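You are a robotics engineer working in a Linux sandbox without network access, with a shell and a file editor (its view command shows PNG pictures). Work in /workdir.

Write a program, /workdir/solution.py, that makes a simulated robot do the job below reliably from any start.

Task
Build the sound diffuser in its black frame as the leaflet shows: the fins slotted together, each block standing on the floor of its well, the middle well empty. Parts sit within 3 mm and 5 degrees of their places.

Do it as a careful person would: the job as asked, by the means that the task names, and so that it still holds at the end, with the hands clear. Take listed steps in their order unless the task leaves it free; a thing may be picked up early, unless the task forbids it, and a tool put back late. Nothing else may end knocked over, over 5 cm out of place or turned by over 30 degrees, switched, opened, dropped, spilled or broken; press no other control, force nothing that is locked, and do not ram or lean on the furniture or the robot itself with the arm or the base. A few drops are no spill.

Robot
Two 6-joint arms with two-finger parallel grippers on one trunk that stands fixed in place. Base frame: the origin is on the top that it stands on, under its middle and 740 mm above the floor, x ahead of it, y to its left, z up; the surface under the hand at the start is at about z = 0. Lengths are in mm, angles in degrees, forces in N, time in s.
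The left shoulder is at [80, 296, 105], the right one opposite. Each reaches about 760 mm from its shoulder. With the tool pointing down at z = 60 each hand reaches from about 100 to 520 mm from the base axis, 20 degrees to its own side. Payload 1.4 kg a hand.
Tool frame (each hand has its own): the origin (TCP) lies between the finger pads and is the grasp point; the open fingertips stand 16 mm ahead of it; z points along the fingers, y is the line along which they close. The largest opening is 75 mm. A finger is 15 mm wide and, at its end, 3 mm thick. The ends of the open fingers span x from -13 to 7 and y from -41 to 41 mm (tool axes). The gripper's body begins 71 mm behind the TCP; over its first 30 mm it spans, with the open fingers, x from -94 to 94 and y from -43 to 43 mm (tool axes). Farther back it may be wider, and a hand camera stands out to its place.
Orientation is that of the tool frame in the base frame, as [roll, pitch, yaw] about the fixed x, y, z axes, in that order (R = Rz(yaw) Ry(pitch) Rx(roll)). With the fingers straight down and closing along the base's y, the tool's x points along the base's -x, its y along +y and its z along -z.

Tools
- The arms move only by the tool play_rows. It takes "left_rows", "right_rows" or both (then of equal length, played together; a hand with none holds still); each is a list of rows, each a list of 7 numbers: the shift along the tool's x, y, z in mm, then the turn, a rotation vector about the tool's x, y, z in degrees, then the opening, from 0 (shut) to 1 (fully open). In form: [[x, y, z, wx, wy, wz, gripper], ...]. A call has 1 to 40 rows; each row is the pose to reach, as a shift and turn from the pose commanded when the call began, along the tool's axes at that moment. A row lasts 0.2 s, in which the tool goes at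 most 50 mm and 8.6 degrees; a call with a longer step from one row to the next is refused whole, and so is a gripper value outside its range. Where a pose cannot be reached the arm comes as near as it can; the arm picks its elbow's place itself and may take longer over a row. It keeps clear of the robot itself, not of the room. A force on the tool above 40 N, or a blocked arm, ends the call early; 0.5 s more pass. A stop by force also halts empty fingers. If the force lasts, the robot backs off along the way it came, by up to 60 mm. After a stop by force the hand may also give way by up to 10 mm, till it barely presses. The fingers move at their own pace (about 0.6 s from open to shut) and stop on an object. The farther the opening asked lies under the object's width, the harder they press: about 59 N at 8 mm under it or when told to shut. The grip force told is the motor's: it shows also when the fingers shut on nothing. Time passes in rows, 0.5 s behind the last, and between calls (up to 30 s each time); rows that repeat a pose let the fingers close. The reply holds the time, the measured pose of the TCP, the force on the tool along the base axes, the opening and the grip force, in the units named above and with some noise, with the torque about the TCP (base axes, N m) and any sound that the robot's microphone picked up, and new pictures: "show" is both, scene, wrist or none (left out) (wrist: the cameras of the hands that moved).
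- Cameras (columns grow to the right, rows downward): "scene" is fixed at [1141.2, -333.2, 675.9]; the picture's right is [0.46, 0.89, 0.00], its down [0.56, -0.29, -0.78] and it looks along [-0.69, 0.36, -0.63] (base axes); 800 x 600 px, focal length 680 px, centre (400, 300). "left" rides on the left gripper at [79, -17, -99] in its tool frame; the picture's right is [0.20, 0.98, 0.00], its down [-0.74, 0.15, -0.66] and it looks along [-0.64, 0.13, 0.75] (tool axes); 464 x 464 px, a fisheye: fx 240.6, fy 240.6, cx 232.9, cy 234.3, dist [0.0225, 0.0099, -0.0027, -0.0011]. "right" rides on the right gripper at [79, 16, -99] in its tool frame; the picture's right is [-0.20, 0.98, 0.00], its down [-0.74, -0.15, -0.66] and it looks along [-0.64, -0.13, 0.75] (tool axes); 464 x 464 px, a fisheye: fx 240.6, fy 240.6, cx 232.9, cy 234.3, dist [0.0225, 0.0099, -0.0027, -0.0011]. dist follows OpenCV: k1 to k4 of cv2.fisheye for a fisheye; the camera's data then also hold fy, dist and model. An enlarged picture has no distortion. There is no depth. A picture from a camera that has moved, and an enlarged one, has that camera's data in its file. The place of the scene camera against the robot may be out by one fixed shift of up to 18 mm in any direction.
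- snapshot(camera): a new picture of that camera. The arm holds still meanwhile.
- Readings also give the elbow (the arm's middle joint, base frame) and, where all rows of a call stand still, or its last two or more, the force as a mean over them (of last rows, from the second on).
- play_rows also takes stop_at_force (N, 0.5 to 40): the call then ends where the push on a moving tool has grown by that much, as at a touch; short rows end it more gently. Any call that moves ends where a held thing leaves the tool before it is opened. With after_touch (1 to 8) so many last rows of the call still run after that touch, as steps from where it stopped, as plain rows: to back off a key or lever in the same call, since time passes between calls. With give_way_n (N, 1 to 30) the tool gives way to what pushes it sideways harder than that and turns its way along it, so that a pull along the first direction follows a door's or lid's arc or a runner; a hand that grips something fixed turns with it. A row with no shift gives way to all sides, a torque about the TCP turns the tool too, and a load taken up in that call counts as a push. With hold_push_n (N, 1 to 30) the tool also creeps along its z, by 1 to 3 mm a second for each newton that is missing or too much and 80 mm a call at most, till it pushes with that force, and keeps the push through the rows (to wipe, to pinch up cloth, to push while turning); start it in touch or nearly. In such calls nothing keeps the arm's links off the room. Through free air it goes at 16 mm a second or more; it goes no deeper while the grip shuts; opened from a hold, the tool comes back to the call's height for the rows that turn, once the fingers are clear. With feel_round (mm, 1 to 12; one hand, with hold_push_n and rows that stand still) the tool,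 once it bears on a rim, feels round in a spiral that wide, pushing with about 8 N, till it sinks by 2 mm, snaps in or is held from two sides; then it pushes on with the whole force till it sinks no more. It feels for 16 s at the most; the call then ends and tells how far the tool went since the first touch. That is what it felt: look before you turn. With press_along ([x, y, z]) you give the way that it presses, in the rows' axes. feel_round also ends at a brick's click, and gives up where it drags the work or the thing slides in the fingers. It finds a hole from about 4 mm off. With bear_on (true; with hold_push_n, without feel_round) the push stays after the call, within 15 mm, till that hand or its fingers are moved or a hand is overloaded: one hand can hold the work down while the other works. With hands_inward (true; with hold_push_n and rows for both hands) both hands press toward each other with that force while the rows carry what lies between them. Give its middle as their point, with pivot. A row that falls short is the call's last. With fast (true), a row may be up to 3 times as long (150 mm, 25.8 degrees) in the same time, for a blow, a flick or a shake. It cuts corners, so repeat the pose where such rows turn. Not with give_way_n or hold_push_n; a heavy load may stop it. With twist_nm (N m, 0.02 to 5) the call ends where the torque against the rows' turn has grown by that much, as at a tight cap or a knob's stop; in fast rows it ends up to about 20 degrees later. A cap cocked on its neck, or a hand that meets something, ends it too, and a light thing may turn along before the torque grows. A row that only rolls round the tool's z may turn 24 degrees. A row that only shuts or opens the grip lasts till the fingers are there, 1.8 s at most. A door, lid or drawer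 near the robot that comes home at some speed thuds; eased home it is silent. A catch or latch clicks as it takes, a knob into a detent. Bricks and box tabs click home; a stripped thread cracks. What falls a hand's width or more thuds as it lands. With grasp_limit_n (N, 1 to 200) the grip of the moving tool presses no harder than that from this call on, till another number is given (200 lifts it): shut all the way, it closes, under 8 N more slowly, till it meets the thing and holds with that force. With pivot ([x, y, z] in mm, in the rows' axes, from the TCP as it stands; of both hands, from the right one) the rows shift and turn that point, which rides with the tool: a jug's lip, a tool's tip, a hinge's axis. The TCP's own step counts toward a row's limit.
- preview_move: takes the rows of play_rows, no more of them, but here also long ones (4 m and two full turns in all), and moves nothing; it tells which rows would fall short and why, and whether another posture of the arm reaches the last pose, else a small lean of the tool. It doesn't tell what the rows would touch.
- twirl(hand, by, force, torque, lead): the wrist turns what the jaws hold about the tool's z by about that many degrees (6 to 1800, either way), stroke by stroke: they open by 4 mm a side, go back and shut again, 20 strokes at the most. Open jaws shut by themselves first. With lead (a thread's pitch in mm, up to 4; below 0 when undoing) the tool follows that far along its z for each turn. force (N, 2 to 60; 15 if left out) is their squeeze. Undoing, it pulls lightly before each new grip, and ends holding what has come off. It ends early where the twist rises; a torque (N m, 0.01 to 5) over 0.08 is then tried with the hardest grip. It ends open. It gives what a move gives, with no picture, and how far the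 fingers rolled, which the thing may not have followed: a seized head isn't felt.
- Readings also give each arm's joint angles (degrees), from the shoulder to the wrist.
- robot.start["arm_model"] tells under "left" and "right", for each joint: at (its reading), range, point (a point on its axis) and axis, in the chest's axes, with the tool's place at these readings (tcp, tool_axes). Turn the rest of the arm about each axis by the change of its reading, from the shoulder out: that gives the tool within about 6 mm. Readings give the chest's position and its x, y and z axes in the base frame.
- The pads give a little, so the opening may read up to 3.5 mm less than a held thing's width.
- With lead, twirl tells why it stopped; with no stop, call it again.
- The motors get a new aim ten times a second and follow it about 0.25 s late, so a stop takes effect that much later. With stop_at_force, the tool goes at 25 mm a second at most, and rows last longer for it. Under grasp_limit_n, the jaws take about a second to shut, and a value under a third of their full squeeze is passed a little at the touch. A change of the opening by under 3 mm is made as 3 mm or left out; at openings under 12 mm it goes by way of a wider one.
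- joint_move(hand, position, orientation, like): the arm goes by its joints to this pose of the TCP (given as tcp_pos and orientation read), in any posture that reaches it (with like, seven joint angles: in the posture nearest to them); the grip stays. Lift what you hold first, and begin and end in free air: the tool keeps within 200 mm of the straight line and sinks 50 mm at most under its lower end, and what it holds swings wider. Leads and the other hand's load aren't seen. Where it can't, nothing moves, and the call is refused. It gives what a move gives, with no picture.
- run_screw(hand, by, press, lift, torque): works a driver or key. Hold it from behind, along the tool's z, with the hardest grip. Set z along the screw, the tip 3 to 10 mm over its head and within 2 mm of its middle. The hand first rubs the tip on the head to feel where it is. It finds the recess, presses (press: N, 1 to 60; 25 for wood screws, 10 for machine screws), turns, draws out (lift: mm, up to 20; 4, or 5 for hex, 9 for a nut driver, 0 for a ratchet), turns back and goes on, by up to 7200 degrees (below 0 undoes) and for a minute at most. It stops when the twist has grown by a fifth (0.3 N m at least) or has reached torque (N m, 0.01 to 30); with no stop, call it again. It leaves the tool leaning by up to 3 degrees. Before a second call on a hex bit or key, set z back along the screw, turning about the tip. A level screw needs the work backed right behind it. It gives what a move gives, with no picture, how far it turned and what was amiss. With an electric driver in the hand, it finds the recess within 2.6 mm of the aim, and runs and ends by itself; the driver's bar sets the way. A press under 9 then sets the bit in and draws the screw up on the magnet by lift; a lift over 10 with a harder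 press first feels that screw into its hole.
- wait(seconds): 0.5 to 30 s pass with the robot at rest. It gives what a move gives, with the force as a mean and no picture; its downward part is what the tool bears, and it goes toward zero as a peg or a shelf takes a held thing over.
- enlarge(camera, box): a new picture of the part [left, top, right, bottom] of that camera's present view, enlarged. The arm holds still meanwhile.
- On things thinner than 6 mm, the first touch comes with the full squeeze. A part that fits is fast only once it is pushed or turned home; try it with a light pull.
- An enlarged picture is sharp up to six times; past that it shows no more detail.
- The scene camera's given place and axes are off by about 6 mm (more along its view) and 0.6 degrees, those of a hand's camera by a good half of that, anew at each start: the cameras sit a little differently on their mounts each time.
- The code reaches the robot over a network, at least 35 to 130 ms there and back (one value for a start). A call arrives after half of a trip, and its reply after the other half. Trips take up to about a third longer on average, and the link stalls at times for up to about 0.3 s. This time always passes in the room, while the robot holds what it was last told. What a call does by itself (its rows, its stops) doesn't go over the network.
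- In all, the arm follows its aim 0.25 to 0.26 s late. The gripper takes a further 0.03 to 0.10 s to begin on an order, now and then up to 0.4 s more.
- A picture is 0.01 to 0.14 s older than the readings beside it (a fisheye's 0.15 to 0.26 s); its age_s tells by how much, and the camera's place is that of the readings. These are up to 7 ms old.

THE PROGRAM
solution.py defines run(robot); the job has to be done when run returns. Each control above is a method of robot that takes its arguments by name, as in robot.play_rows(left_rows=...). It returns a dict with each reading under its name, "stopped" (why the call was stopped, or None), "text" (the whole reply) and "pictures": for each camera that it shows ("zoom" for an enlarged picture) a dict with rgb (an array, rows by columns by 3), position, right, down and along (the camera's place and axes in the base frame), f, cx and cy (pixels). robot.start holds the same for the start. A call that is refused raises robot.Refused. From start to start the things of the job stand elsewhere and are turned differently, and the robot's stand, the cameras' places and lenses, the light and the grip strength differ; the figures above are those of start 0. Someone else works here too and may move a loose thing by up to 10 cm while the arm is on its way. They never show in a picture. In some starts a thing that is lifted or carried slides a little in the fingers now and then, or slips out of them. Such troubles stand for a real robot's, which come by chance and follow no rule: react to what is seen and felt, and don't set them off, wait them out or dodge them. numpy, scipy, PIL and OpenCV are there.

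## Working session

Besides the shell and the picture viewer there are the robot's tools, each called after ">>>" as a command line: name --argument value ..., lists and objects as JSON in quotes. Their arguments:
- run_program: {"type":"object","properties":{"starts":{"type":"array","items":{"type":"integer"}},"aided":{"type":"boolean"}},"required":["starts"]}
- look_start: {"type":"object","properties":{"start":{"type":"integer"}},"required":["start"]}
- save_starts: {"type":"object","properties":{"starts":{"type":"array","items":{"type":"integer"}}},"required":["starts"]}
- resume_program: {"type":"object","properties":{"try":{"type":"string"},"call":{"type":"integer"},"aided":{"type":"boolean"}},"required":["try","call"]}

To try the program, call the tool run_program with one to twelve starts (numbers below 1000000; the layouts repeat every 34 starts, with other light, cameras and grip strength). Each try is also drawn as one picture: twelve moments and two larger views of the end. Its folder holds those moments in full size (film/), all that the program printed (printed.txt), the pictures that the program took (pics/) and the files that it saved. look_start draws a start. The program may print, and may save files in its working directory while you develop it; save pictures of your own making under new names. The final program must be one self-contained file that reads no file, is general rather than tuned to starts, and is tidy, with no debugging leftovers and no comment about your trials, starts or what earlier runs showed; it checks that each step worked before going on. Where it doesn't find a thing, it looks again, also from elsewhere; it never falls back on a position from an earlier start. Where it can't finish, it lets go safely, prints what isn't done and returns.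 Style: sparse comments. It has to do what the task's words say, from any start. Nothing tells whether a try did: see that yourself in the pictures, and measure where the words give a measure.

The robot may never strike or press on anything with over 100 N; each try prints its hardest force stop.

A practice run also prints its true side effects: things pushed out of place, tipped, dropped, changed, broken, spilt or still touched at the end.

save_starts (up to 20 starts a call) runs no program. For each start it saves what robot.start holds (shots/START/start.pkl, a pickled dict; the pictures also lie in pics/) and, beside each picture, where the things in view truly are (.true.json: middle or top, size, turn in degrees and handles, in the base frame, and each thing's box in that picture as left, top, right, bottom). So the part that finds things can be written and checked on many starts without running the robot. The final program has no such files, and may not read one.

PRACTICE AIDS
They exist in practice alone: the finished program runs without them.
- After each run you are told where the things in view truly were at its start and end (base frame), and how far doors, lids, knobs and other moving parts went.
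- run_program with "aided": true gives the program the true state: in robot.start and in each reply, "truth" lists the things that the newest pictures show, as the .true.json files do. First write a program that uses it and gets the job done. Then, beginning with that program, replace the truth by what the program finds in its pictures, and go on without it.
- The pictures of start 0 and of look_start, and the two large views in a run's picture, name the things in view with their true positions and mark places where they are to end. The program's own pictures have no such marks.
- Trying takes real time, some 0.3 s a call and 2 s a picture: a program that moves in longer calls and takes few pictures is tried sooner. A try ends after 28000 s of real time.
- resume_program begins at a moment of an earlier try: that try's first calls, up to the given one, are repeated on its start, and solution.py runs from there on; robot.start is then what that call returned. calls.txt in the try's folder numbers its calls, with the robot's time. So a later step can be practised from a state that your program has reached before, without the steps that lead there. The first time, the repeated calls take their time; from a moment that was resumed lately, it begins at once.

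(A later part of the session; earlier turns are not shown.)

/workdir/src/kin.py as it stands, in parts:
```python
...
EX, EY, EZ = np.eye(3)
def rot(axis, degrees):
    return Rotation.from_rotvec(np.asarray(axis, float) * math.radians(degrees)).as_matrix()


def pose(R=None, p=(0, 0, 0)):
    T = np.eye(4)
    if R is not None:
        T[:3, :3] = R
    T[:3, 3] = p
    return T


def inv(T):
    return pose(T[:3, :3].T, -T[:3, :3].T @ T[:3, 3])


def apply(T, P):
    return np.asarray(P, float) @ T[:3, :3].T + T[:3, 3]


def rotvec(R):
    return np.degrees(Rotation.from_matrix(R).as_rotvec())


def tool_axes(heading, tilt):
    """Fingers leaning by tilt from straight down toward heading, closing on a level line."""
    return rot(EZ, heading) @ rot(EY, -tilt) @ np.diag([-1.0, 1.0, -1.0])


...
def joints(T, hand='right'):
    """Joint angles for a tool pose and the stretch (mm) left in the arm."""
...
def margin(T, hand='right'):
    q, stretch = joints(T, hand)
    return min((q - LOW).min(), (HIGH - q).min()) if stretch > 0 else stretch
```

```bash
cd /workdir; cat src/kin.py > solution.py; cat >> solution.py <<'E'

def eul(R): return [float(a) for a in Rotation.from_matrix(R).as_euler('xyz',degrees=True)]
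def rd(r): return pose(Rotation.from_euler('xyz',r['right_orientation'],degrees=True).as_matrix(),r['right_tcp_pos'])
def run(robot):
    p=robot.start['pictures']['scene']
    def shot(r,c=(0,0,-60),w=140):
        X=apply(rd(r),c)-p['position']
        u=p['f']*X@p['right']/(X@p['along'])+400; v=p['f']*X@p['down']/(X@p['along'])+300
        robot.enlarge(camera='scene',box=[int(u-w),int(v-.75*w),int(u+w),int(v+.75*w)])
    def show(r): print({k:r[k] for k in ('t','right_tcp_pos','right_orientation','right_ft_force','right_finger_gap','right_joint angles','stopped')})
    cam=np.array(p['position'])
    r=robot.joint_move(hand='right',position=[450,-280,260],orientation=eul(tool_axes(0,30)));show(r)
    P=np.array([520,-220,300.])
    d=cam-P; d/=np.linalg.norm(d)
    for name,ax,sg in (('-x',0,-1),('y',1,1),('-y',1,-1),('z',2,1),('x',0,1)):
        best=None
        for a in range(0,360,5):
            e=np.cross(d,EZ);e/=np.linalg.norm(e);e=rot(d,a)@e
            R=np.zeros((3,3));R[:,ax]=sg*d;R[:,(ax+1)%3]=e;R[:,(ax+2)%3]=np.cross(sg*d,e)
            m=margin(pose(R,P))
            if best is None or m>best[0]: best=(m,R)
        print(name,best[0],joints(pose(best[1],P)))
        if best[0]<0: continue
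        try:
            r=robot.joint_move(hand='right',position=list(P),orientation=eul(best[1]))
        except robot.Refused as e:
            print(name,e); continue
        print(eul(best[1])); show(r)
        shot(r)
        r=robot.play_rows(right_rows=[[0,0,0,0,0,0,0.05]]*3); show(r)
        shot(r)
        r=robot.play_rows(right_rows=[[0,0,0,0,0,0,1]]*3)
    R=tool_axes(0,70)
    r=robot.joint_move(hand='right',position=[650,-260,120],orientation=eul(R));show(r)
    r=robot.play_rows(right_rows=[list(R.T@[0,0,-3.0*k])+[0,0,0,1] for k in range(1,38)],stop_at_force=12,show='both');print(r['text'])
    shot(r)
E
```

```text
(no output)
```

>>> run_program --starts '[0]'

```text
start 0: the program ran to its end; ended at 25 s after 20 calls; force stops 0; side effects: none; picture: runs/006_start0/film.png
truly, at the start (base frame, mm): diffuser frame middle [489.0, -79.0, 18.0], turned 5.0 degrees; long fin middle [760.0, 37.0, 22.0], turned 0.0 degrees; long fin middle [760.0, 75.0, 22.0], turned 0.0 degrees; short fin middle [760.0, -115.0, 22.0], turned 0.0 degrees; short fin middle [760.0, -77.0, 22.0], turned 0.0 degrees; short fin middle [760.0, -39.0, 22.0], turned 0.0 degrees; short fin middle [760.0, -1.0, 22.0], turned 0.0 degrees; maple diffuser block middle [335.0, -172.0, 25.0], turned 7.0 degrees; maple diffuser block middle [269.0, -200.0, 25.0], turned 3.0 degrees; maple diffuser block middle [157.0, -147.0, 25.0], turned -20.0 degrees; maple diffuser block middle [313.0, -112.0, 25.0], turned 12.0 degrees; bamboo diffuser block middle [251.0, -53.0, 34.0], turned 0.0 degrees; bamboo diffuser block middle [193.0, -33.0, 34.0], turned -8.0 degrees; bamboo diffuser block middle [120.0, -29.0, 34.0], turned 9.0 degrees; padauk diffuser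 block middle [405.0, 77.0, 43.0], turned -14.0 degrees; padauk diffuser block middle [258.0, 27.0, 43.0], turned -8.0 degrees
truly, at the end (base frame, mm): diffuser frame middle [489.0, -79.0, 18.0], turned 5.0 degrees; long fin middle [760.0, 37.0, 22.0], turned 0.0 degrees; long fin middle [760.0, 75.0, 22.0], turned 0.0 degrees; short fin middle [760.0, -115.0, 22.0], turned 0.0 degrees; short fin middle [760.0, -77.0, 22.0], turned 0.0 degrees; short fin middle [760.0, -39.0, 22.0], turned 0.0 degrees; short fin middle [760.0, -1.0, 22.0], turned 0.0 degrees; maple diffuser block middle [335.0, -172.0, 25.0], turned 7.0 degrees; maple diffuser block middle [157.0, -147.0, 25.0], turned -20.0 degrees; maple diffuser block middle [313.0, -112.0, 25.0], turned 12.0 degrees; bamboo diffuser block middle [251.0, -53.0, 34.0], turned 0.0 degrees; bamboo diffuser block middle [193.0, -33.0, 34.0], turned -8.0 degrees; bamboo diffuser block middle [120.0, -29.0, 34.0], turned 9.0 degrees; padauk diffuser block middle [405.0, 77.0, 43.0], turned -14.0 degrees; padauk diffuser block middle [258.0, 27.0, 43.0], turned -8.0 degrees; padauk diffuser block middle [186.0, 28.0, 43.0], turned -2.0 degrees
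gap': 75.1, 'right_joint angles': [-10.8, 26.9, 0.0, 63.0, 61.6, 29.1, 87.9], 'stopped': None}
{'t': 9.8, 'right_tcp_pos': [520.8, -218.5, 295.3], 'right_orientation': [130.8, -49.0, 121.0], 'right_ft_force': [0.6, -0.7, -1.0], 'right_finger_gap': 4.8, 'right_joint angles': [-10.8, 26.0, 0.0, 64.9, 60.3, 29.3, 88.8], 'stopped': None}
-y 25.49025005263556 (array([ -4.38593276,  18.38571324,  60.41758096,  62.50974995,
        33.39486252, -80.70007201]), 42.18103095004602)
[-130.02658922712084, 48.08563994465392, -58.78659250081333]
{'t': 13.4, 'right_tcp_pos': [522.8, -221.3, 291.2], 'right_orientation': [-131.6, 49.3, -59.9], 'right_ft_force': [0.2, -0.5, -1.1], 'right_finger_gap': 75.1, 'right_joint angles': [-4.7, 19.6, 0.0, 60.4, 62.9, 32.9, -80.7], 'stopped': None}
{'t': 15.1, 'right_tcp_pos': [522.7, -221.0, 294.3], 'right_orientation': [-130.8, 48.8, -59.4], 'right_ft_force': [4.3, -2.4, 2.7], 'right_finger_gap': 4.1, 'right_joint angles': [-4.6, 19.2, 0.0, 60.5, 62.5, 33.0, -80.7], 'stopped': None}
z 1.6103656191346687 (array([ 19.01208965,   7.45955429, 134.60042297, -86.38963438,
       114.89945274,  -6.04125053]), 261.20066332116437)
z it found no way there; nothing moved
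x -0.9419176414988897 (array([  4.95460954,  93.75622178,  13.76      , 225.00132965,
        72.52522562, -13.73529704]), -0.9419176414988897)
{'t': 19.0, 'right_tcp_pos': [652.7, -261.4, 132.3], 'right_orientation': [-179.5, 71.4, -179.2], 'right_ft_force': [2.6, 0.0, 2.6], 'right_finger_gap': 75.1, 'right_joint angles': [4.8, 28.0, 0.0, 96.0, -15.3, 94.3, 1.3], 'stopped': None}
t: 24.9
left_tcp_pos: [299.7, 242.3, 122.7]
left_orientation: [-179.4, -0.2, 179.9]
left_ft_force: [0.2, -0.5, -0.3]
left_ft_torque: [-0.04, 0.0, 0.01]
left_finger_gap: 75.1
left_gripper_force: 0.1
left_joint angles: [11.1, 3.8, 0.0, 101.3, 75.0, 89.4, 11.0]
left_elbow: [96.9, 292.9, 367.8]
right_tcp_pos: [652.0, -261.8, 65.5]
right_orientation: [-179.4, 70.8, -179.1]
right_ft_force: [-0.4, 0.0, 0.6]
right_ft_torque: [-0.03, 0.1, -0.01]
right_finger_gap: 75.1
right_gripper_force: 0.1
right_joint angles: [4.8, 34.4, 0.0, 102.2, -27.4, 94.3, 1.3]
right_elbow: [229.2, -286.0, 323.0]
right joints allow a turn about the tool's z of: [110.0, -120.0]
chest position: [0.0, 0.0, 105.0]
chest axes: [[1.0, 0.0, 0.0], [0.0, 1.0, 0.0], [0.0, 0.0, 1.0]]
stopped in row 27 (right hand): the force on the tool changed by as much as was asked; the commanded pose now lies on the row's line, as far along as the tool got
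```

```bash
cd /workdir; cat runs/006_start0/printed.txt | head -20; ls runs/006_start0/pics/*.png; cat > tmp/tile.py <<'E'
import sys,cv2,numpy as np
# tile.py out cols scale [gamma] files...
out,cols,sc=sys.argv[1],int(sys.argv[2]),float(sys.argv[3]);g=float(sys.argv[4])
ims=[]
for f in sys.argv[5:]:
    im=cv2.imread(f)
    im=(255*(im/255.)**g).astype(np.uint8)
    im=cv2.resize(im,None,fx=sc,fy=sc,interpolation=cv2.INTER_AREA if sc<1 else cv2.INTER_CUBIC)
    cv2.putText(im,f.split('/')[-1][:-4],(4,14),0,.5,(0,255,0),1)
    ims.append(im)
H=max(i.shape[0] for i in ims);W=max(i.shape[1] for i in ims)
ims=[cv2.copyMakeBorder(i,0,H-i.shape[0],0,W-i.shape[1],0) for i in ims]
while len(ims)%cols: ims.append(np.zeros_like(ims[0]))
cv2.imwrite(out,np.vstack([np.hstack(ims[k:k+cols]) for k in range(0,len(ims),cols)]),[1,92])
E
python3 tmp/tile.py tmp/a.jpg 2 1 0.6 runs/006_start0/pics/00[1-6]_zoom.png
```

```text
{'t': 1.0, 'right_tcp_pos': [448.9, -280.5, 260.9], 'right_orientation': [179.7, 30.2, -179.7], 'right_ft_force': [-2.8, -0.7, -2.9], 'right_finger_gap': 75.1, 'right_joint angles': [3.1, 15.7, 0.0, 56.5, 77.6, 91.1, 2.4], 'stopped': None}
-x 13.945727074071712 (array([-9.69942904, 39.83832534, 33.88279776, 74.05427293, 20.32818846,
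        1.55382776]), 7.9350491944169335)
[109.99999999999993, 30.765994907151146, 169.67242870628294]
{'t': 2.2, 'right_tcp_pos': [517.5, -218.3, 302.5], 'right_orientation': [110.3, 31.1, 170.0], 'right_ft_force': [-2.7, 3.1, -1.3], 'right_finger_gap': 75.1, 'right_joint angles': [-9.5, 39.2, 0.0, 34.2, 74.2, 20.6, 1.3], 'stopped': None}
{'t': 4.3, 'right_tcp_pos': [518.5, -218.5, 303.4], 'right_orientation': [110.3, 31.4, 170.0], 'right_ft_force': [-3.6, 1.6, -2.3], 'right_finger_gap': 3.7, 'right_joint angles': [-9.5, 40.0, 0.0, 32.6, 75.0, 20.6, 1.1], 'stopped': None}
y 27.6627312695301 (array([-10.99678395,  25.42550453,  64.68665243,  60.12987094,
        29.66273127,  88.83801992]), 50.11979058862005)
[130.02658922712087, -48.08563994465391, 121.21340749918666]
{'t': 8.2, 'right_tcp_pos': [521.8, -218.2, 298.2], 'right_orientation': [130.1, -48.5, 122.0], 'right_ft_force': [2.0, -0.3, -0.5], 'right_finger_gap': 75.1, 'right_joint angles': [-10.8, 26.9, 0.0, 63.0, 61.6, 29.1, 87.9], 'stopped': None}
{'t': 9.8, 'right_tcp_pos': [520.8, -218.5, 295.3], 'right_orientation': [130.8, -49.0, 121.0], 'right_ft_force': [0.6, -0.7, -1.0], 'right_finger_gap': 4.8, 'right_joint angles': [-10.8, 26.0, 0.0, 64.9, 60.3, 29.3, 88.8], 'stopped': None}
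-y 25.49025005263556 (array([ -4.38593276,  18.38571324,  60.41758096,  62.50974995,
        33.39486252, -80.70007201]), 42.18103095004602)
[-130.02658922712084, 48.08563994465392, -58.78659250081333]
{'t': 13.4, 'right_tcp_pos': [522.8, -221.3, 291.2], 'right_orientation': [-131.6, 49.3, -59.9], 'right_ft_force': [0.2, -0.5, -1.1], 'right_finger_gap': 75.1, 'right_joint angles': [-4.7, 19.6, 0.0, 60.4, 62.9, 32.9, -80.7], 'stopped': None}
{'t': 15.1, 'right_tcp_pos': [522.7, -221.0, 294.3], 'right_orientation': [-130.8, 48.8, -59.4], 'right_ft_force': [4.3, -2.4, 2.7], 'right_finger_gap': 4.1, 'right_joint angles': [-4.6, 19.2, 0.0, 60.5, 62.5, 33.0, -80.7], 'stopped': None}
z 1.6103656191346687 (array([ 19.01208965,   7.45955429, 134.60042297, -86.38963438,
       114.89945274,  -6.04125053]), 261.20066332116437)
z it found no way there; nothing moved
x -0.9419176414988897 (array([  4.95460954,  93.75622178,  13.76      , 225.00132965,
runs/006_start0/pics/000_left.png
runs/006_start0/pics/000_right.png
runs/006_start0/pics/000_scene.png
runs/006_start0/pics/003_zoom.png
runs/006_start0/pics/005_zoom.png
runs/006_start0/pics/009_zoom.png
runs/006_start0/pics/011_zoom.png
runs/006_start0/pics/015_zoom.png
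runs/006_start0/pics/017_zoom.png
runs/006_start0/pics/022_right.png
runs/006_start0/pics/022_scene.png
runs/006_start0/pics/023_zoom.png
```

View /workdir/tmp/a.jpg

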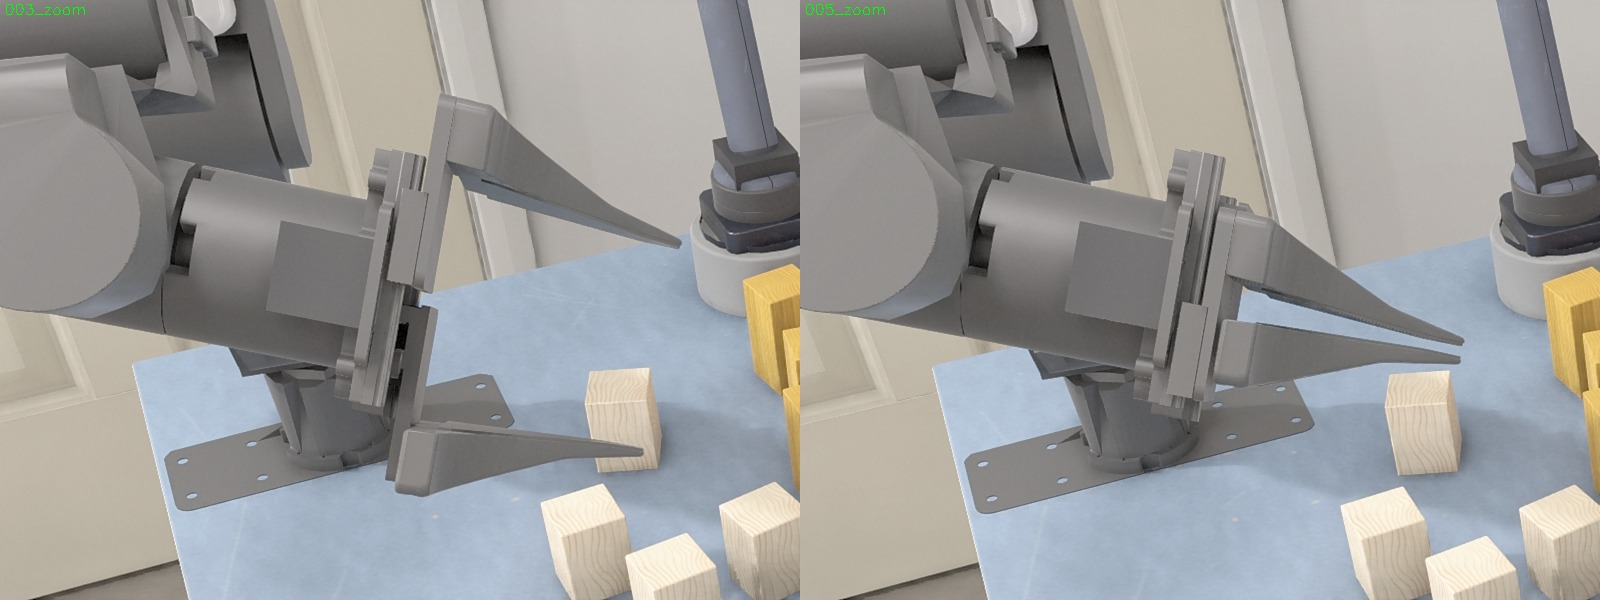

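```bash
cd /workdir; cat > tmp/grid.py <<'E'
import sys;sys.path.insert(0,'src')
from kin import *
import json
def load(f):
    j=json.load(open(f+'.json'));j['rgb']=cv2.imread(f+'.png');return j
def proj(j,P):
    X=np.asarray(P)-j['position'];z=X@np.array(j['along'])
    return np.stack([j['f']*(X@np.array(j['right']))/z+j['cx'],j['f']*(X@np.array(j['down']))/z+j['cy']],-1)
out=[]
for n,p,o,ax in (('011',[520.8, -218.5, 295.3],[130.8, -49.0, 121.0],0),('017',[522.7, -221.0, 294.3],[-130.8, 48.8, -59.4],0),('005',[518.5, -218.5, 303.4],[110.3, 31.4, 170.0],1),('023',[652.0, -261.8, 65.5],[-179.4, 70.8, -179.1],2)):
    j=load(f'runs/006_start0/pics/{n}_zoom');im=(255*(j['rgb']/255.)**.6).astype(np.uint8)
    T=pose(Rotation.from_euler('xyz',o,degrees=True).as_matrix(),p)
    if ax<2:
      for a in range(-100,101,20):
        for z in range(-140,21,20):
            P=np.zeros(3);P[ax]=a;P[2]=z
            u=proj(j,apply(T,P));cv2.circle(im,tuple(np.int32(u)),3 if a==0 or z==0 else 1,(0,0,255),-1)
    cv2.circle(im,tuple(np.int32(proj(j,apply(T,[79,16,-99])))),4,(0,255,0),-1)
    out.append(im)
cv2.imwrite('tmp/a.jpg',np.vstack([np.hstack(out[:2]),np.hstack(out[2:])]))
E
python3 tmp/grid.py
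```

```text
(no output)
```

View /workdir/tmp/a.jpg

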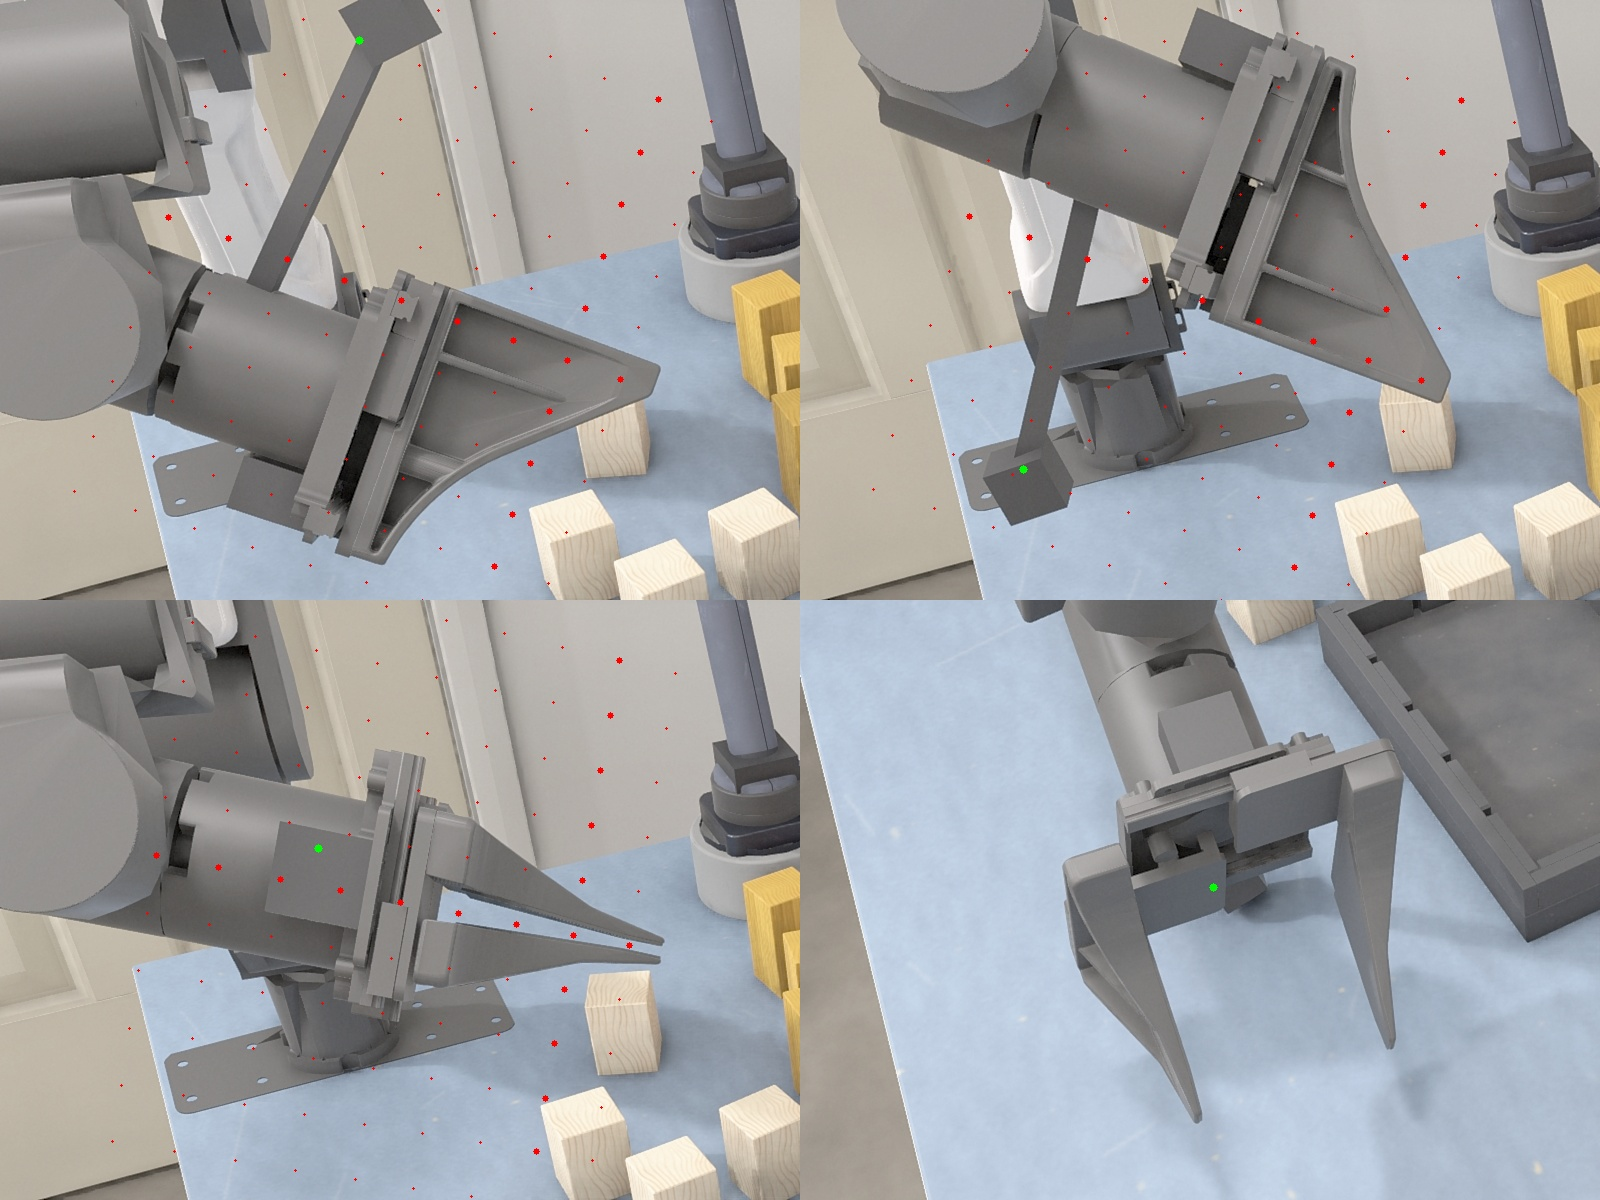

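```bash
cd /workdir
cat > tmp/base0.py <<'E'

def eul(R): return [float(a) for a in Rotation.from_matrix(R).as_euler('xyz',degrees=True)]
def rd(r): return pose(Rotation.from_euler('xyz',r['right_orientation'],degrees=True).as_matrix(),r['right_tcp_pos'])
np.set_printoptions(precision=2,suppress=True,linewidth=200)
class A:
    def __init__(s,robot): s.robot=robot; s.g=1; s.cmd=None
    def upd(s,r,tag='',quiet=False):
        s.r=r; s.T=rd(r)
        if not quiet: print(tag,'t',r['t'],'p',s.T[:3,3],'err',s.T[:3,3]-s.cmd[:3,3],'rerr',rotvec(s.T[:3,:3]@s.cmd[:3,:3].T),'F',r['right_ft_force'],'gap',r['right_finger_gap'],'q',r['right_joint angles'],r['stopped'])
    def jm(s,T):
        s.cmd=T.copy(); s.upd(s.robot.joint_move(hand='right',position=[float(a) for a in T[:3,3]],orientation=eul(T[:3,:3])),'jm')
    def play(s,Ts,tag='',quiet=False,**k):
        I=inv(s.cmd); rows=[[float(a) for a in list((I@T)[:3,3])+list(rotvec((I@T)[:3,:3]))+[s.g]] for T in Ts]
        s.cmd=Ts[-1].copy(); s.upd(s.robot.play_rows(right_rows=rows,**k),tag,quiet)
    def line(s,T,step=30,hold=0,**k):
        d=T[:3,3]-s.cmd[:3,3]; w=rotvec(T[:3,:3]@s.cmd[:3,:3].T)
        n=int(max(np.linalg.norm(d)/step,np.linalg.norm(w)/8))+1
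        s.play([pose(rot(w,i/n)@s.cmd[:3,:3],s.cmd[:3,3]+d*i/n) for i in range(1,n+1)]+[T]*hold,**k)
    def by(s,d,**k): s.line(pose(None,d)@s.cmd,**k)
E
cat src/kin.py tmp/base0.py > solution.py; cat >> solution.py <<'E'
def run(robot):
    a=A(robot)
    a.jm(pose(tool_axes(0,15),[480,-240,110]))
    for i in range(3): a.upd(robot.wait(seconds=0.5),'wait')
    for ax in (EX,EY,EZ):
        for sg in (1,-1):
            for i in range(8): a.by(ax*sg*1.0,tag=f'{ax*sg}')
    for i in range(3): a.upd(robot.wait(seconds=1),'wait')
    a.line(pose(tool_axes(5,20),[490,-79,110]),hold=2,show='wrist')
    for box in ([80,80,384,384],[130,60,330,260],[190,100,290,200]):
        r=robot.enlarge(camera='right',box=box); print(r['text'],{k:(v if k!='rgb' else v.shape) for k,v in r['pictures']['zoom'].items()})
    a.line(pose(tool_axes(0,50),[690,-77,100]),hold=2,show='wrist')
    for box in ([130,130,330,330],[190,150,290,250]):
        r=robot.enlarge(camera='right',box=box)
    a.g=0.5
    a.line(pose(tool_axes(5,10),[489+5.7,-79-65,80]),hold=2,show='wrist')
    a.by([0,0,-38],hold=2,step=10)
    a.g=0
    a.by([0,0,0],hold=4,show='both')
    a.by([0,-100,0],step=8,hold=2,show='both')
E
```

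```text
(no output)
```

>>> run_program --starts '[0]'

```text
start 0: the program ran to its end; ended at 61 s after 66 calls; force stops 0; side effects: none; picture: runs/007_start0/film.png
truly, at the start (base frame, mm): diffuser frame middle [489.0, -79.0, 18.0], turned 5.0 degrees; long fin middle [760.0, 37.0, 22.0], turned 0.0 degrees; long fin middle [760.0, 75.0, 22.0], turned 0.0 degrees; short fin middle [760.0, -115.0, 22.0], turned 0.0 degrees; short fin middle [760.0, -77.0, 22.0], turned 0.0 degrees; short fin middle [760.0, -39.0, 22.0], turned 0.0 degrees; short fin middle [760.0, -1.0, 22.0], turned 0.0 degrees; maple diffuser block middle [335.0, -172.0, 25.0], turned 7.0 degrees; maple diffuser block middle [269.0, -200.0, 25.0], turned 3.0 degrees; maple diffuser block middle [157.0, -147.0, 25.0], turned -20.0 degrees; maple diffuser block middle [313.0, -112.0, 25.0], turned 12.0 degrees; bamboo diffuser block middle [251.0, -53.0, 34.0], turned 0.0 degrees; bamboo diffuser block middle [193.0, -33.0, 34.0], turned -8.0 degrees; bamboo diffuser block middle [120.0, -29.0, 34.0], turned 9.0 degrees; padauk diffuser block middle [405.0, 77.0, 43.0], turned -14.0 degrees; padauk diffuser block middle [258.0, 27.0, 43.0], turned -8.0 degrees
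truly, at the end (base frame, mm): diffuser frame middle [489.0, -79.0, 18.0], turned 5.0 degrees; long fin middle [760.0, 37.0, 22.0], turned 0.0 degrees; long fin middle [760.0, 75.0, 22.0], turned 0.0 degrees; short fin middle [760.0, -115.0, 22.0], turned 0.0 degrees; short fin middle [760.0, -77.0, 22.0], turned 0.0 degrees; short fin middle [760.0, -39.0, 22.0], turned 0.0 degrees; short fin middle [760.0, -1.0, 22.0], turned 0.0 degrees; maple diffuser block middle [335.0, -172.0, 25.0], turned 7.0 degrees; maple diffuser block middle [269.0, -200.0, 25.0], turned 3.0 degrees; maple diffuser block middle [157.0, -147.0, 25.0], turned -20.0 degrees; maple diffuser block middle [313.0, -112.0, 25.0], turned 12.0 degrees; bamboo diffuser block middle [251.0, -53.0, 34.0], turned 0.0 degrees; bamboo diffuser block middle [193.0, -33.0, 34.0], turned -8.0 degrees; bamboo diffuser block middle [120.0, -29.0, 34.0], turned 9.0 degrees; padauk diffuser block middle [405.0, 77.0, 43.0], turned -14.0 degrees; padauk diffuser block middle [258.0, 27.0, 43.0], turned -8.0 degrees
[ 0.39  0.9  -0.1 ] F [4.4, 0.7, 3.0] gap 75.1 q [8.3, 31.1, 0.0, 68.2, 66.7, 91.7, 8.3] None
[-0. -0. -1.] t 42.4 p [ 479.1 -237.3  106.8] err [-0.9  2.7 -3.2] rerr [ 0.39  0.9  -0.1 ] F [3.9, 1.5, 1.1] gap 75.1 q [8.3, 31.1, 0.0, 68.2, 66.7, 91.7, 8.3] None
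wait t 44.0 p [ 479.1 -237.4  106.8] err [-0.9  2.6 -3.2] rerr [ 0.39  0.9  -0.1 ] F [3.7, 1.7, 1.8] gap 75.1 q [8.3, 31.1, 0.0, 68.2, 66.7, 91.7, 8.3] None
wait t 45.6 p [ 479.  -237.4  106.8] err [-1.   2.6 -3.2] rerr [ 0.39  0.9  -0.2 ] F [4.0, 0.1, 1.8] gap 75.1 q [8.3, 31.1, 0.0, 68.3, 66.7, 91.7, 8.3] None
wait t 47.1 p [ 479.  -237.5  106.8] err [-1.   2.5 -3.2] rerr [ 0.39  0.9  -0.2 ] F [3.9, 1.0, 0.8] gap 75.1 q [8.3, 31.1, 0.0, 68.3, 66.7, 91.7, 8.3] None
 t 49.4 p [490.4 -79.  113.9] err [0.4 0.  3.9] rerr [ 0.69 -0.34  0.24] F [-4.7, -3.6, -1.8] gap 75.1 q [27.7, 42.1, 0.0, 49.3, 69.4, 97.1, 21.4] None
1.13 times; it has an f, cx and cy of its own {'position': array([380.5, -73.9, 178.8]), 'right': array([0.1 , 0.99, 0.08]), 'down': array([ 0.48, -0.12,  0.87]), 'along': array([ 0.87, -0.05, -0.48]), 'f': 272.7, 'cx': 233.7, 'cy': 236.5, 'age_s': 0.176, 'rgb': (464, 464, 3)}
1.81 times; it has an f, cx and cy of its own {'position': array([380.5, -73.9, 178.8]), 'right': array([0.1 , 0.99, 0.08]), 'down': array([ 0.48, -0.12,  0.87]), 'along': array([ 0.87, -0.05, -0.48]), 'f': 434.9, 'cx': 239.6, 'cy': 410.0, 'age_s': 0.156, 'rgb': (464, 464, 3)}
3.95 times; it has an f, cx and cy of its own {'position': array([380.5, -73.9, 178.8]), 'right': array([0.1 , 0.99, 0.08]), 'down': array([ 0.48, -0.12,  0.87]), 'along': array([ 0.87, -0.05, -0.48]), 'f': 951.3, 'cx': 199.3, 'cy': 600.3, 'age_s': 0.18, 'rgb': (464, 464, 3)}
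 t 51.2 p [623.8 -73.4 105.4] err [-66.2   3.6   5.4] rerr [0.52 9.11 2.04] F [-1.0, -0.2, -1.0] gap 75.1 q [24.5, 63.6, 0.0, 18.0, 59.5, 104.0, 17.8] None
 t 53.8 p [ 435.1 -148.6  110.4] err [-59.6  -4.6  30.4] rerr [-1.01  9.14  1.39] F [4.6, 2.6, 2.0] gap 38.1 q [20.6, 42.0, 0.0, 50.4, 86.9, 90.3, 14.2] None
 t 55.6 p [ 424.  -152.1   72.4] err [-70.7  -8.1  30.4] rerr [-1.45 10.51  1.36] F [6.5, 2.1, 1.3] gap 38.1 q [20.6, 38.9, 0.0, 64.5, 77.2, 90.3, 14.2] None
 t 57.4 p [ 423.9 -152.2   73.2] err [-70.8  -8.2  31.2] rerr [-1.32 10.22  1.37] F [5.3, 2.3, 1.2] gap 0.0 q [20.6, 38.6, 0.0, 64.7, 77.1, 90.3, 14.2] None
 t 61.0 p [ 427.1 -251.7   73.4] err [-67.6  -7.7  31.4] rerr [-1.43 10.41  1.26] F [4.8, 1.1, 0.8] gap 0.0 q [7.5, 33.1, 0.0, 73.5, 73.8, 90.4, 1.3] None
```

```bash
cd /workdir; cut -c1-175 runs/007_start0/printed.txt | head -53 | awk '{$1=$1};1' | sed 's/gap 75.1//; s/None//; s/p \[[^]]*\]//'; cat > tmp/t2.py <<'E'
import sys;sys.path.insert(0,'src')
from kin import *
print(joints(pose(tool_axes(0,50),[690,-77,100])))
E
python3 tmp/t2.py; python3 tmp/tile.py tmp/a.jpg 3 1.2 0.7 runs/007_start0/pics/05*_[rz]*.png  runs/007_start0/pics/06[0-3]*_[rz]*.png
```

```text
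jm t 0.9  err [-3.1 0.5 1.4] rerr [0.48 0.1 0.13] F [-6.4, -0.9, -2.5]  q [8.0, 29.5, 0.0, 69.6, 66.0, 91.5, 7.7] 
wait t 1.9  err [-3.1 0.6 1.5] rerr [0.58 0.1 0.25] F [-3.7, 0.0, -0.4]  q [8.1, 29.5, 0.0, 69.6, 66.0, 91.5, 7.7] 
wait t 3.1  err [-3.1 0.6 1.5] rerr [0.58 0. 0.26] F [-3.2, -0.9, -0.3]  q [8.1, 29.5, 0.0, 69.6, 66.0, 91.5, 7.7] 
wait t 4.1  err [-3. 0.6 1.5] rerr [0.58 0. 0.26] F [-2.9, -1.9, -0.7]  q [8.1, 29.5, 0.0, 69.6, 66.0, 91.5, 7.7] 
[1. 0. 0.] t 4.9  err [-3.6 0.7 2.1] rerr [ 0.58 -0.1 0.26] F [-5.9, -1.3, -2.8]  q [8.1, 29.6, 0.0, 69.4, 66.0, 91.5, 7.7] 
[1. 0. 0.] t 5.7  err [-2.7 0.7 2.2] rerr [ 0.58 -0.3 0.16] F [-5.9, -1.2, -1.0]  q [8.0, 29.9, 0.0, 69.0, 66.0, 91.5, 7.7] 
[1. 0. 0.] t 6.5  err [-1.9 1. 2.5] rerr [ 0.58 -0.5 0.16] F [-4.5, -0.6, -2.9]  q [8.0, 30.1, 0.0, 68.5, 66.0, 91.5, 7.7] 
[1. 0. 0.] t 7.3  err [-0.9 1. 1.8] rerr [ 0.58 -0.5 0.16] F [-8.4, -0.6, -2.7]  q [8.0, 30.6, 0.0, 68.0, 66.0, 91.5, 7.7] 
[1. 0. 0.] t 8.1  err [-0.6 1.2 2.3] rerr [ 0.58 -0.6 0.16] F [-5.3, 0.4, -2.9]  q [8.0, 30.8, 0.0, 67.6, 66.1, 91.5, 7.7] 
[1. 0. 0.] t 8.9  err [0.1 1.6 2.9] rerr [ 0.68 -0.7 0.19] F [-5.4, -0.8, -2.9]  q [8.0, 31.2, 0.0, 66.9, 66.3, 91.5, 7.7] 
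[1. 0. 0.] t 9.7  err [-0.9 1.3 2.9] rerr [ 0.68 -0.7 0.19] F [-4.0, -1.0, -2.1]  q [8.0, 31.2, 0.0, 66.9, 66.3, 91.5, 7.7] 
[1. 0. 0.] t 10.4  err [-0.3 1.2 2.3] rerr [ 0.58 -0.7 0.06] F [-5.7, -1.0, -1.4]  q [7.9, 31.6, 0.0, 66.3, 66.4, 91.5, 7.7] 
[-1. -0. -0.] t 11.2  err [0.6 1.7 2.4] rerr [ 0.58 -0.7 0.16] F [-2.7, -0.5, -0.2]  q [8.0, 31.6, 0.0, 66.3, 66.4, 91.5, 7.7] 
[-1. -0. -0.] t 12.0  err [1.6 1.4 2.6] rerr [ 0.67 -0.7 0.09] F [0.6, 0.3, 1.0]  q [8.0, 31.6, 0.0, 66.3, 66.5, 91.5, 7.7] 
[-1. -0. -0.] t 12.8  err [1.2 2.2 0.6] rerr [ 0.58 -0.3 0.26] F [-2.6, -0.7, 0.1]  q [8.1, 31.6, 0.0, 66.6, 66.5, 91.5, 7.7] 
[-1. -0. -0.] t 13.6  err [2.2 1.7 0.8] rerr [ 0.58 -0.4 0.16] F [3.0, 0.5, 0.9]  q [8.0, 31.6, 0.0, 66.6, 66.5, 91.5, 7.7] 
[-1. -0. -0.] t 14.4  err [ 0.8 1. -1.8] rerr [0.48 0.2 0.13] F [4.2, 0.8, 1.6]  q [8.0, 31.6, 0.0, 67.2, 66.5, 91.5, 7.7] 
[-1. -0. -0.] t 15.2  err [ 0.7 1.1 -3.3] rerr [0.48 0.6 0.13] F [4.9, 0.1, 0.8]  q [8.0, 31.6, 0.0, 67.6, 66.5, 91.5, 7.7] 
[-1. -0. -0.] t 16.1  err [ 0.6 1.4 -4. ] rerr [0.39 0.7 0.2 ] F [10.6, 1.0, 3.4]  q [8.1, 31.5, 0.0, 67.8, 66.5, 91.5, 7.7] 
[-1. -0. -0.] t 16.9  err [ 0.2 0.9 -4.7] rerr [0.39 0.9 0.2 ] F [4.9, 0.6, 1.3]  q [8.1, 31.3, 0.0, 68.2, 66.5, 91.5, 7.7] 
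[0. 1. 0.] t 17.7  err [ 0. 0.4 -4.9] rerr [0.39 1. 0.2 ] F [5.9, 0.2, 2.7]  q [8.1, 31.3, 0.0, 68.3, 66.4, 91.5, 7.8] 
[0. 1. 0.] t 18.5  err [-0.5 -0.2 -5.6] rerr [0.39 1.1 0.1 ] F [5.6, 0.3, 1.8]  q [8.1, 31.3, 0.0, 68.4, 66.4, 91.5, 7.9] 
[0. 1. 0.] t 19.3  err [-0.8 -0.5 -5.6] rerr [0.39 1.1 0.1 ] F [2.9, -0.3, 1.0]  q [8.3, 31.3, 0.0, 68.4, 66.4, 91.6, 8.1] 
[0. 1. 0.] t 20.1  err [-0.9 0. -5.3] rerr [0.39 1.1 0.1 ] F [4.2, 0.2, -0.1]  q [8.4, 31.3, 0.0, 68.4, 66.4, 91.6, 8.2] 
[0. 1. 0.] t 20.9  err [-0.9 -1. -5.3] rerr [0.39 1.1 0.1 ] F [3.7, -0.5, -0.1]  q [8.4, 31.3, 0.0, 68.4, 66.4, 91.6, 8.2] 
[0. 1. 0.] t 21.7  err [-1.1 -0.7 -5.5] rerr [0.39 1. 0.1 ] F [4.6, -0.5, 1.4]  q [8.6, 31.3, 0.0, 68.4, 66.4, 91.6, 8.4] 
[0. 1. 0.] t 22.4  err [-1.2 -0.5 -5.6] rerr [0.39 1. 0.1 ] F [2.9, 0.5, 0.6]  q [8.8, 31.3, 0.0, 68.5, 66.4, 91.7, 8.5] 
[0. 1. 0.] t 23.2  err [-1.2 -0.8 -5.7] rerr [0.39 1. 0.1 ] F [0.9, -0.3, -0.6]  q [8.9, 31.3, 0.0, 68.5, 66.4, 91.7, 8.6] 
[-0. -1. -0.] t 24.0  err [-1.1 0. -5.3] rerr [0.48 1. 0.13] F [6.3, 0.5, 1.2]  q [8.9, 31.2, 0.0, 68.5, 66.4, 91.7, 8.6] 
[-0. -1. -0.] t 24.8  err [-1.1 0.9 -5.5] rerr [0.39 1. 0.1 ] F [3.3, -0.6, 0.9]  q [8.9, 31.3, 0.0, 68.5, 66.4, 91.7, 8.6] 
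[-0. -1. -0.] t 25.6  err [-1.1 1.5 -5.3] rerr [0.39 1. 0. ] F [3.2, 0.5, 0.3]  q [8.8, 31.3, 0.0, 68.5, 66.4, 91.7, 8.6] 
[-0. -1. -0.] t 26.4  err [-1.1 1.7 -5.4] rerr [ 0.39 1. -0.1 ] F [4.7, 0.9, 0.6]  q [8.7, 31.3, 0.0, 68.5, 66.4, 91.7, 8.6] 
[-0. -1. -0.] t 27.2  err [-1.2 2.3 -5.5] rerr [ 0.39 1. -0.1 ] F [5.4, 1.2, 2.1]  q [8.6, 31.2, 0.0, 68.5, 66.4, 91.7, 8.6] 
[-0. -1. -0.] t 28.0  err [-1.2 2.9 -5.6] rerr [ 0.39 1. -0.1 ] F [3.8, 0.1, 1.5]  q [8.6, 31.2, 0.0, 68.5, 66.4, 91.7, 8.5] 
[-0. -1. -0.] t 28.8  err [-0.8 3.2 -5.3] rerr [ 0.39 1. -0.1 ] F [5.0, 1.4, 2.0]  q [8.5, 31.2, 0.0, 68.5, 66.4, 91.7, 8.5] 
[-0. -1. -0.] t 29.6  err [-0.8 3.9 -5.4] rerr [ 0.39 1. -0.1 ] F [6.1, 1.8, 0.8]  q [8.5, 31.2, 0.0, 68.5, 66.4, 91.7, 8.4] 
[0. 0. 1.] t 30.4  err [-0.8 3.7 -6.3] rerr [ 0.39 1. -0.1 ] F [3.6, 1.4, 1.3]  q [8.4, 31.2, 0.0, 68.6, 66.4, 91.7, 8.4] 
[0. 0. 1.] t 31.1  err [-0.9 3.7 -7.4] rerr [ 0.39 1. -0.1 ] F [2.9, 0.7, -0.4]  q [8.4, 31.2, 0.0, 68.6, 66.4, 91.7, 8.4] 
[0. 0. 1.] t 32.1  err [-0.9 3.6 -8.3] rerr [ 0.39 1. -0.2 ] F [1.1, 0.5, -1.0]  q [8.4, 31.2, 0.0, 68.5, 66.4, 91.7, 8.4] 
[0. 0. 1.] t 32.9  err [-0.8 3.3 -8.4] rerr [ 0.39 1. -0.1 ] F [3.8, 1.6, -0.6]  q [8.4, 31.1, 0.0, 68.4, 66.5, 91.7, 8.4] 
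[0. 0. 1.] t 33.7  err [-1.1 3. -8.8] rerr [ 0.39 1. -0.1 ] F [-0.7, 0.5, -1.8]  q [8.3, 31.2, 0.0, 68.3, 66.7, 91.7, 8.3] 
[0. 0. 1.] t 34.5  err [-0.3 3.2 -7.6] rerr [ 0.39 0.8 -0.2 ] F [-2.2, 0.3, -1.5]  q [8.3, 31.2, 0.0, 67.8, 66.9, 91.7, 8.3] 
[0. 0. 1.] t 35.3  err [ 0.1 3.3 -7. ] rerr [ 0.39 0.7 -0.2 ] F [-1.0, 0.0, -1.5]  q [8.4, 31.2, 0.0, 67.4, 67.2, 91.7, 8.4] 
[0. 0. 1.] t 36.1  err [-0.2 3.2 -7.8] rerr [ 0.39 0.7 -0.1 ] F [-4.5, -1.2, -3.4]  q [8.4, 31.2, 0.0, 67.4, 67.3, 91.7, 8.3] 
[-0. -0. -1.] t 36.9  err [ 0. 2.9 -6.1] rerr [ 0.39 0.7 -0.1 ] F [-1.2, 0.0, -1.0]  q [8.3, 31.2, 0.0, 67.3, 67.4, 91.7, 8.3] 
[-0. -0. -1.] t 37.7  err [ 0. 2.9 -5.1] rerr [ 0.39 0.7 -0.1 ] F [-0.3, 0.1, -0.2]  q [8.3, 31.1, 0.0, 67.2, 67.4, 91.7, 8.3] 
[-0. -0. -1.] t 38.5  err [ 0.1 2.7 -4. ] rerr [ 0.39 0.7 -0.1 ] F [2.3, 1.1, 0.7]  q [8.3, 31.1, 0.0, 67.2, 67.4, 91.7, 8.3] 
[-0. -0. -1.] t 39.3  err [-0.4 2.6 -3.9] rerr [ 0.39 0.8 -0.1 ] F [3.2, 1.3, 1.8]  q [8.3, 31.1, 0.0, 67.4, 67.3, 91.7, 8.3] 
[-0. -0. -1.] t 40.0  err [-0.4 2.8 -3.7] rerr [ 0.39 0.8 -0.1 ] F [4.5, 1.3, 2.2]  q [8.3, 31.1, 0.0, 67.6, 67.1, 91.7, 8.3] 
[-0. -0. -1.] t 40.9  err [-0.5 2.7 -3.1] rerr [ 0.39 0.8 -0.1 ] F [5.3, 0.8, 2.6]  q [8.3, 31.1, 0.0, 67.7, 67.1, 91.7, 8.3] 
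[-0. -0. -1.] t 41.6  err [-0.8 2.7 -4.2] rerr [ 0.39 0.9 -0.1 ] F [4.4, 0.7, 3.0]  q [8.3, 31.1, 0.0, 68.2, 66.7, 91.7, 8.3] 
[-0. -0. -1.] t 42.4  err [-0.9 2.7 -3.2] rerr [ 0.39 0.9 -0.1 ] F [3.9, 1.5, 1.1]  q [8.3, 31.1, 0.0, 68.2, 66.7, 91.7, 8.3] 
wait t 44.0  err [-0.9 2.6 -3.2] rerr [ 0.39 0.9 -0.1 ] F [3.7, 1.7, 1.8]  q [8.3, 31.1, 0.0, 68.2, 66.7, 91.7, 8.3] 
(array([ 22.78482996,  69.69505678,  13.76      ,  48.8509048 ,
       107.25753549,  15.10972417]), -18.057705767057428)[ WARN:0@0.007] global loadsave.cpp:275 findDecoder imread_('runs/007_start0/pics/05*_[rz]*.png'): can't open/read file: check file path/integrity
Traceback (most recent call last):
  File "/workdir/tmp/tile.py", line 7, in <module>
    im=(255*(im/255.)**g).astype(np.uint8)
             ~~^~~~~
TypeError: unsupported operand type(s) for /: 'NoneType' and 'float'
```

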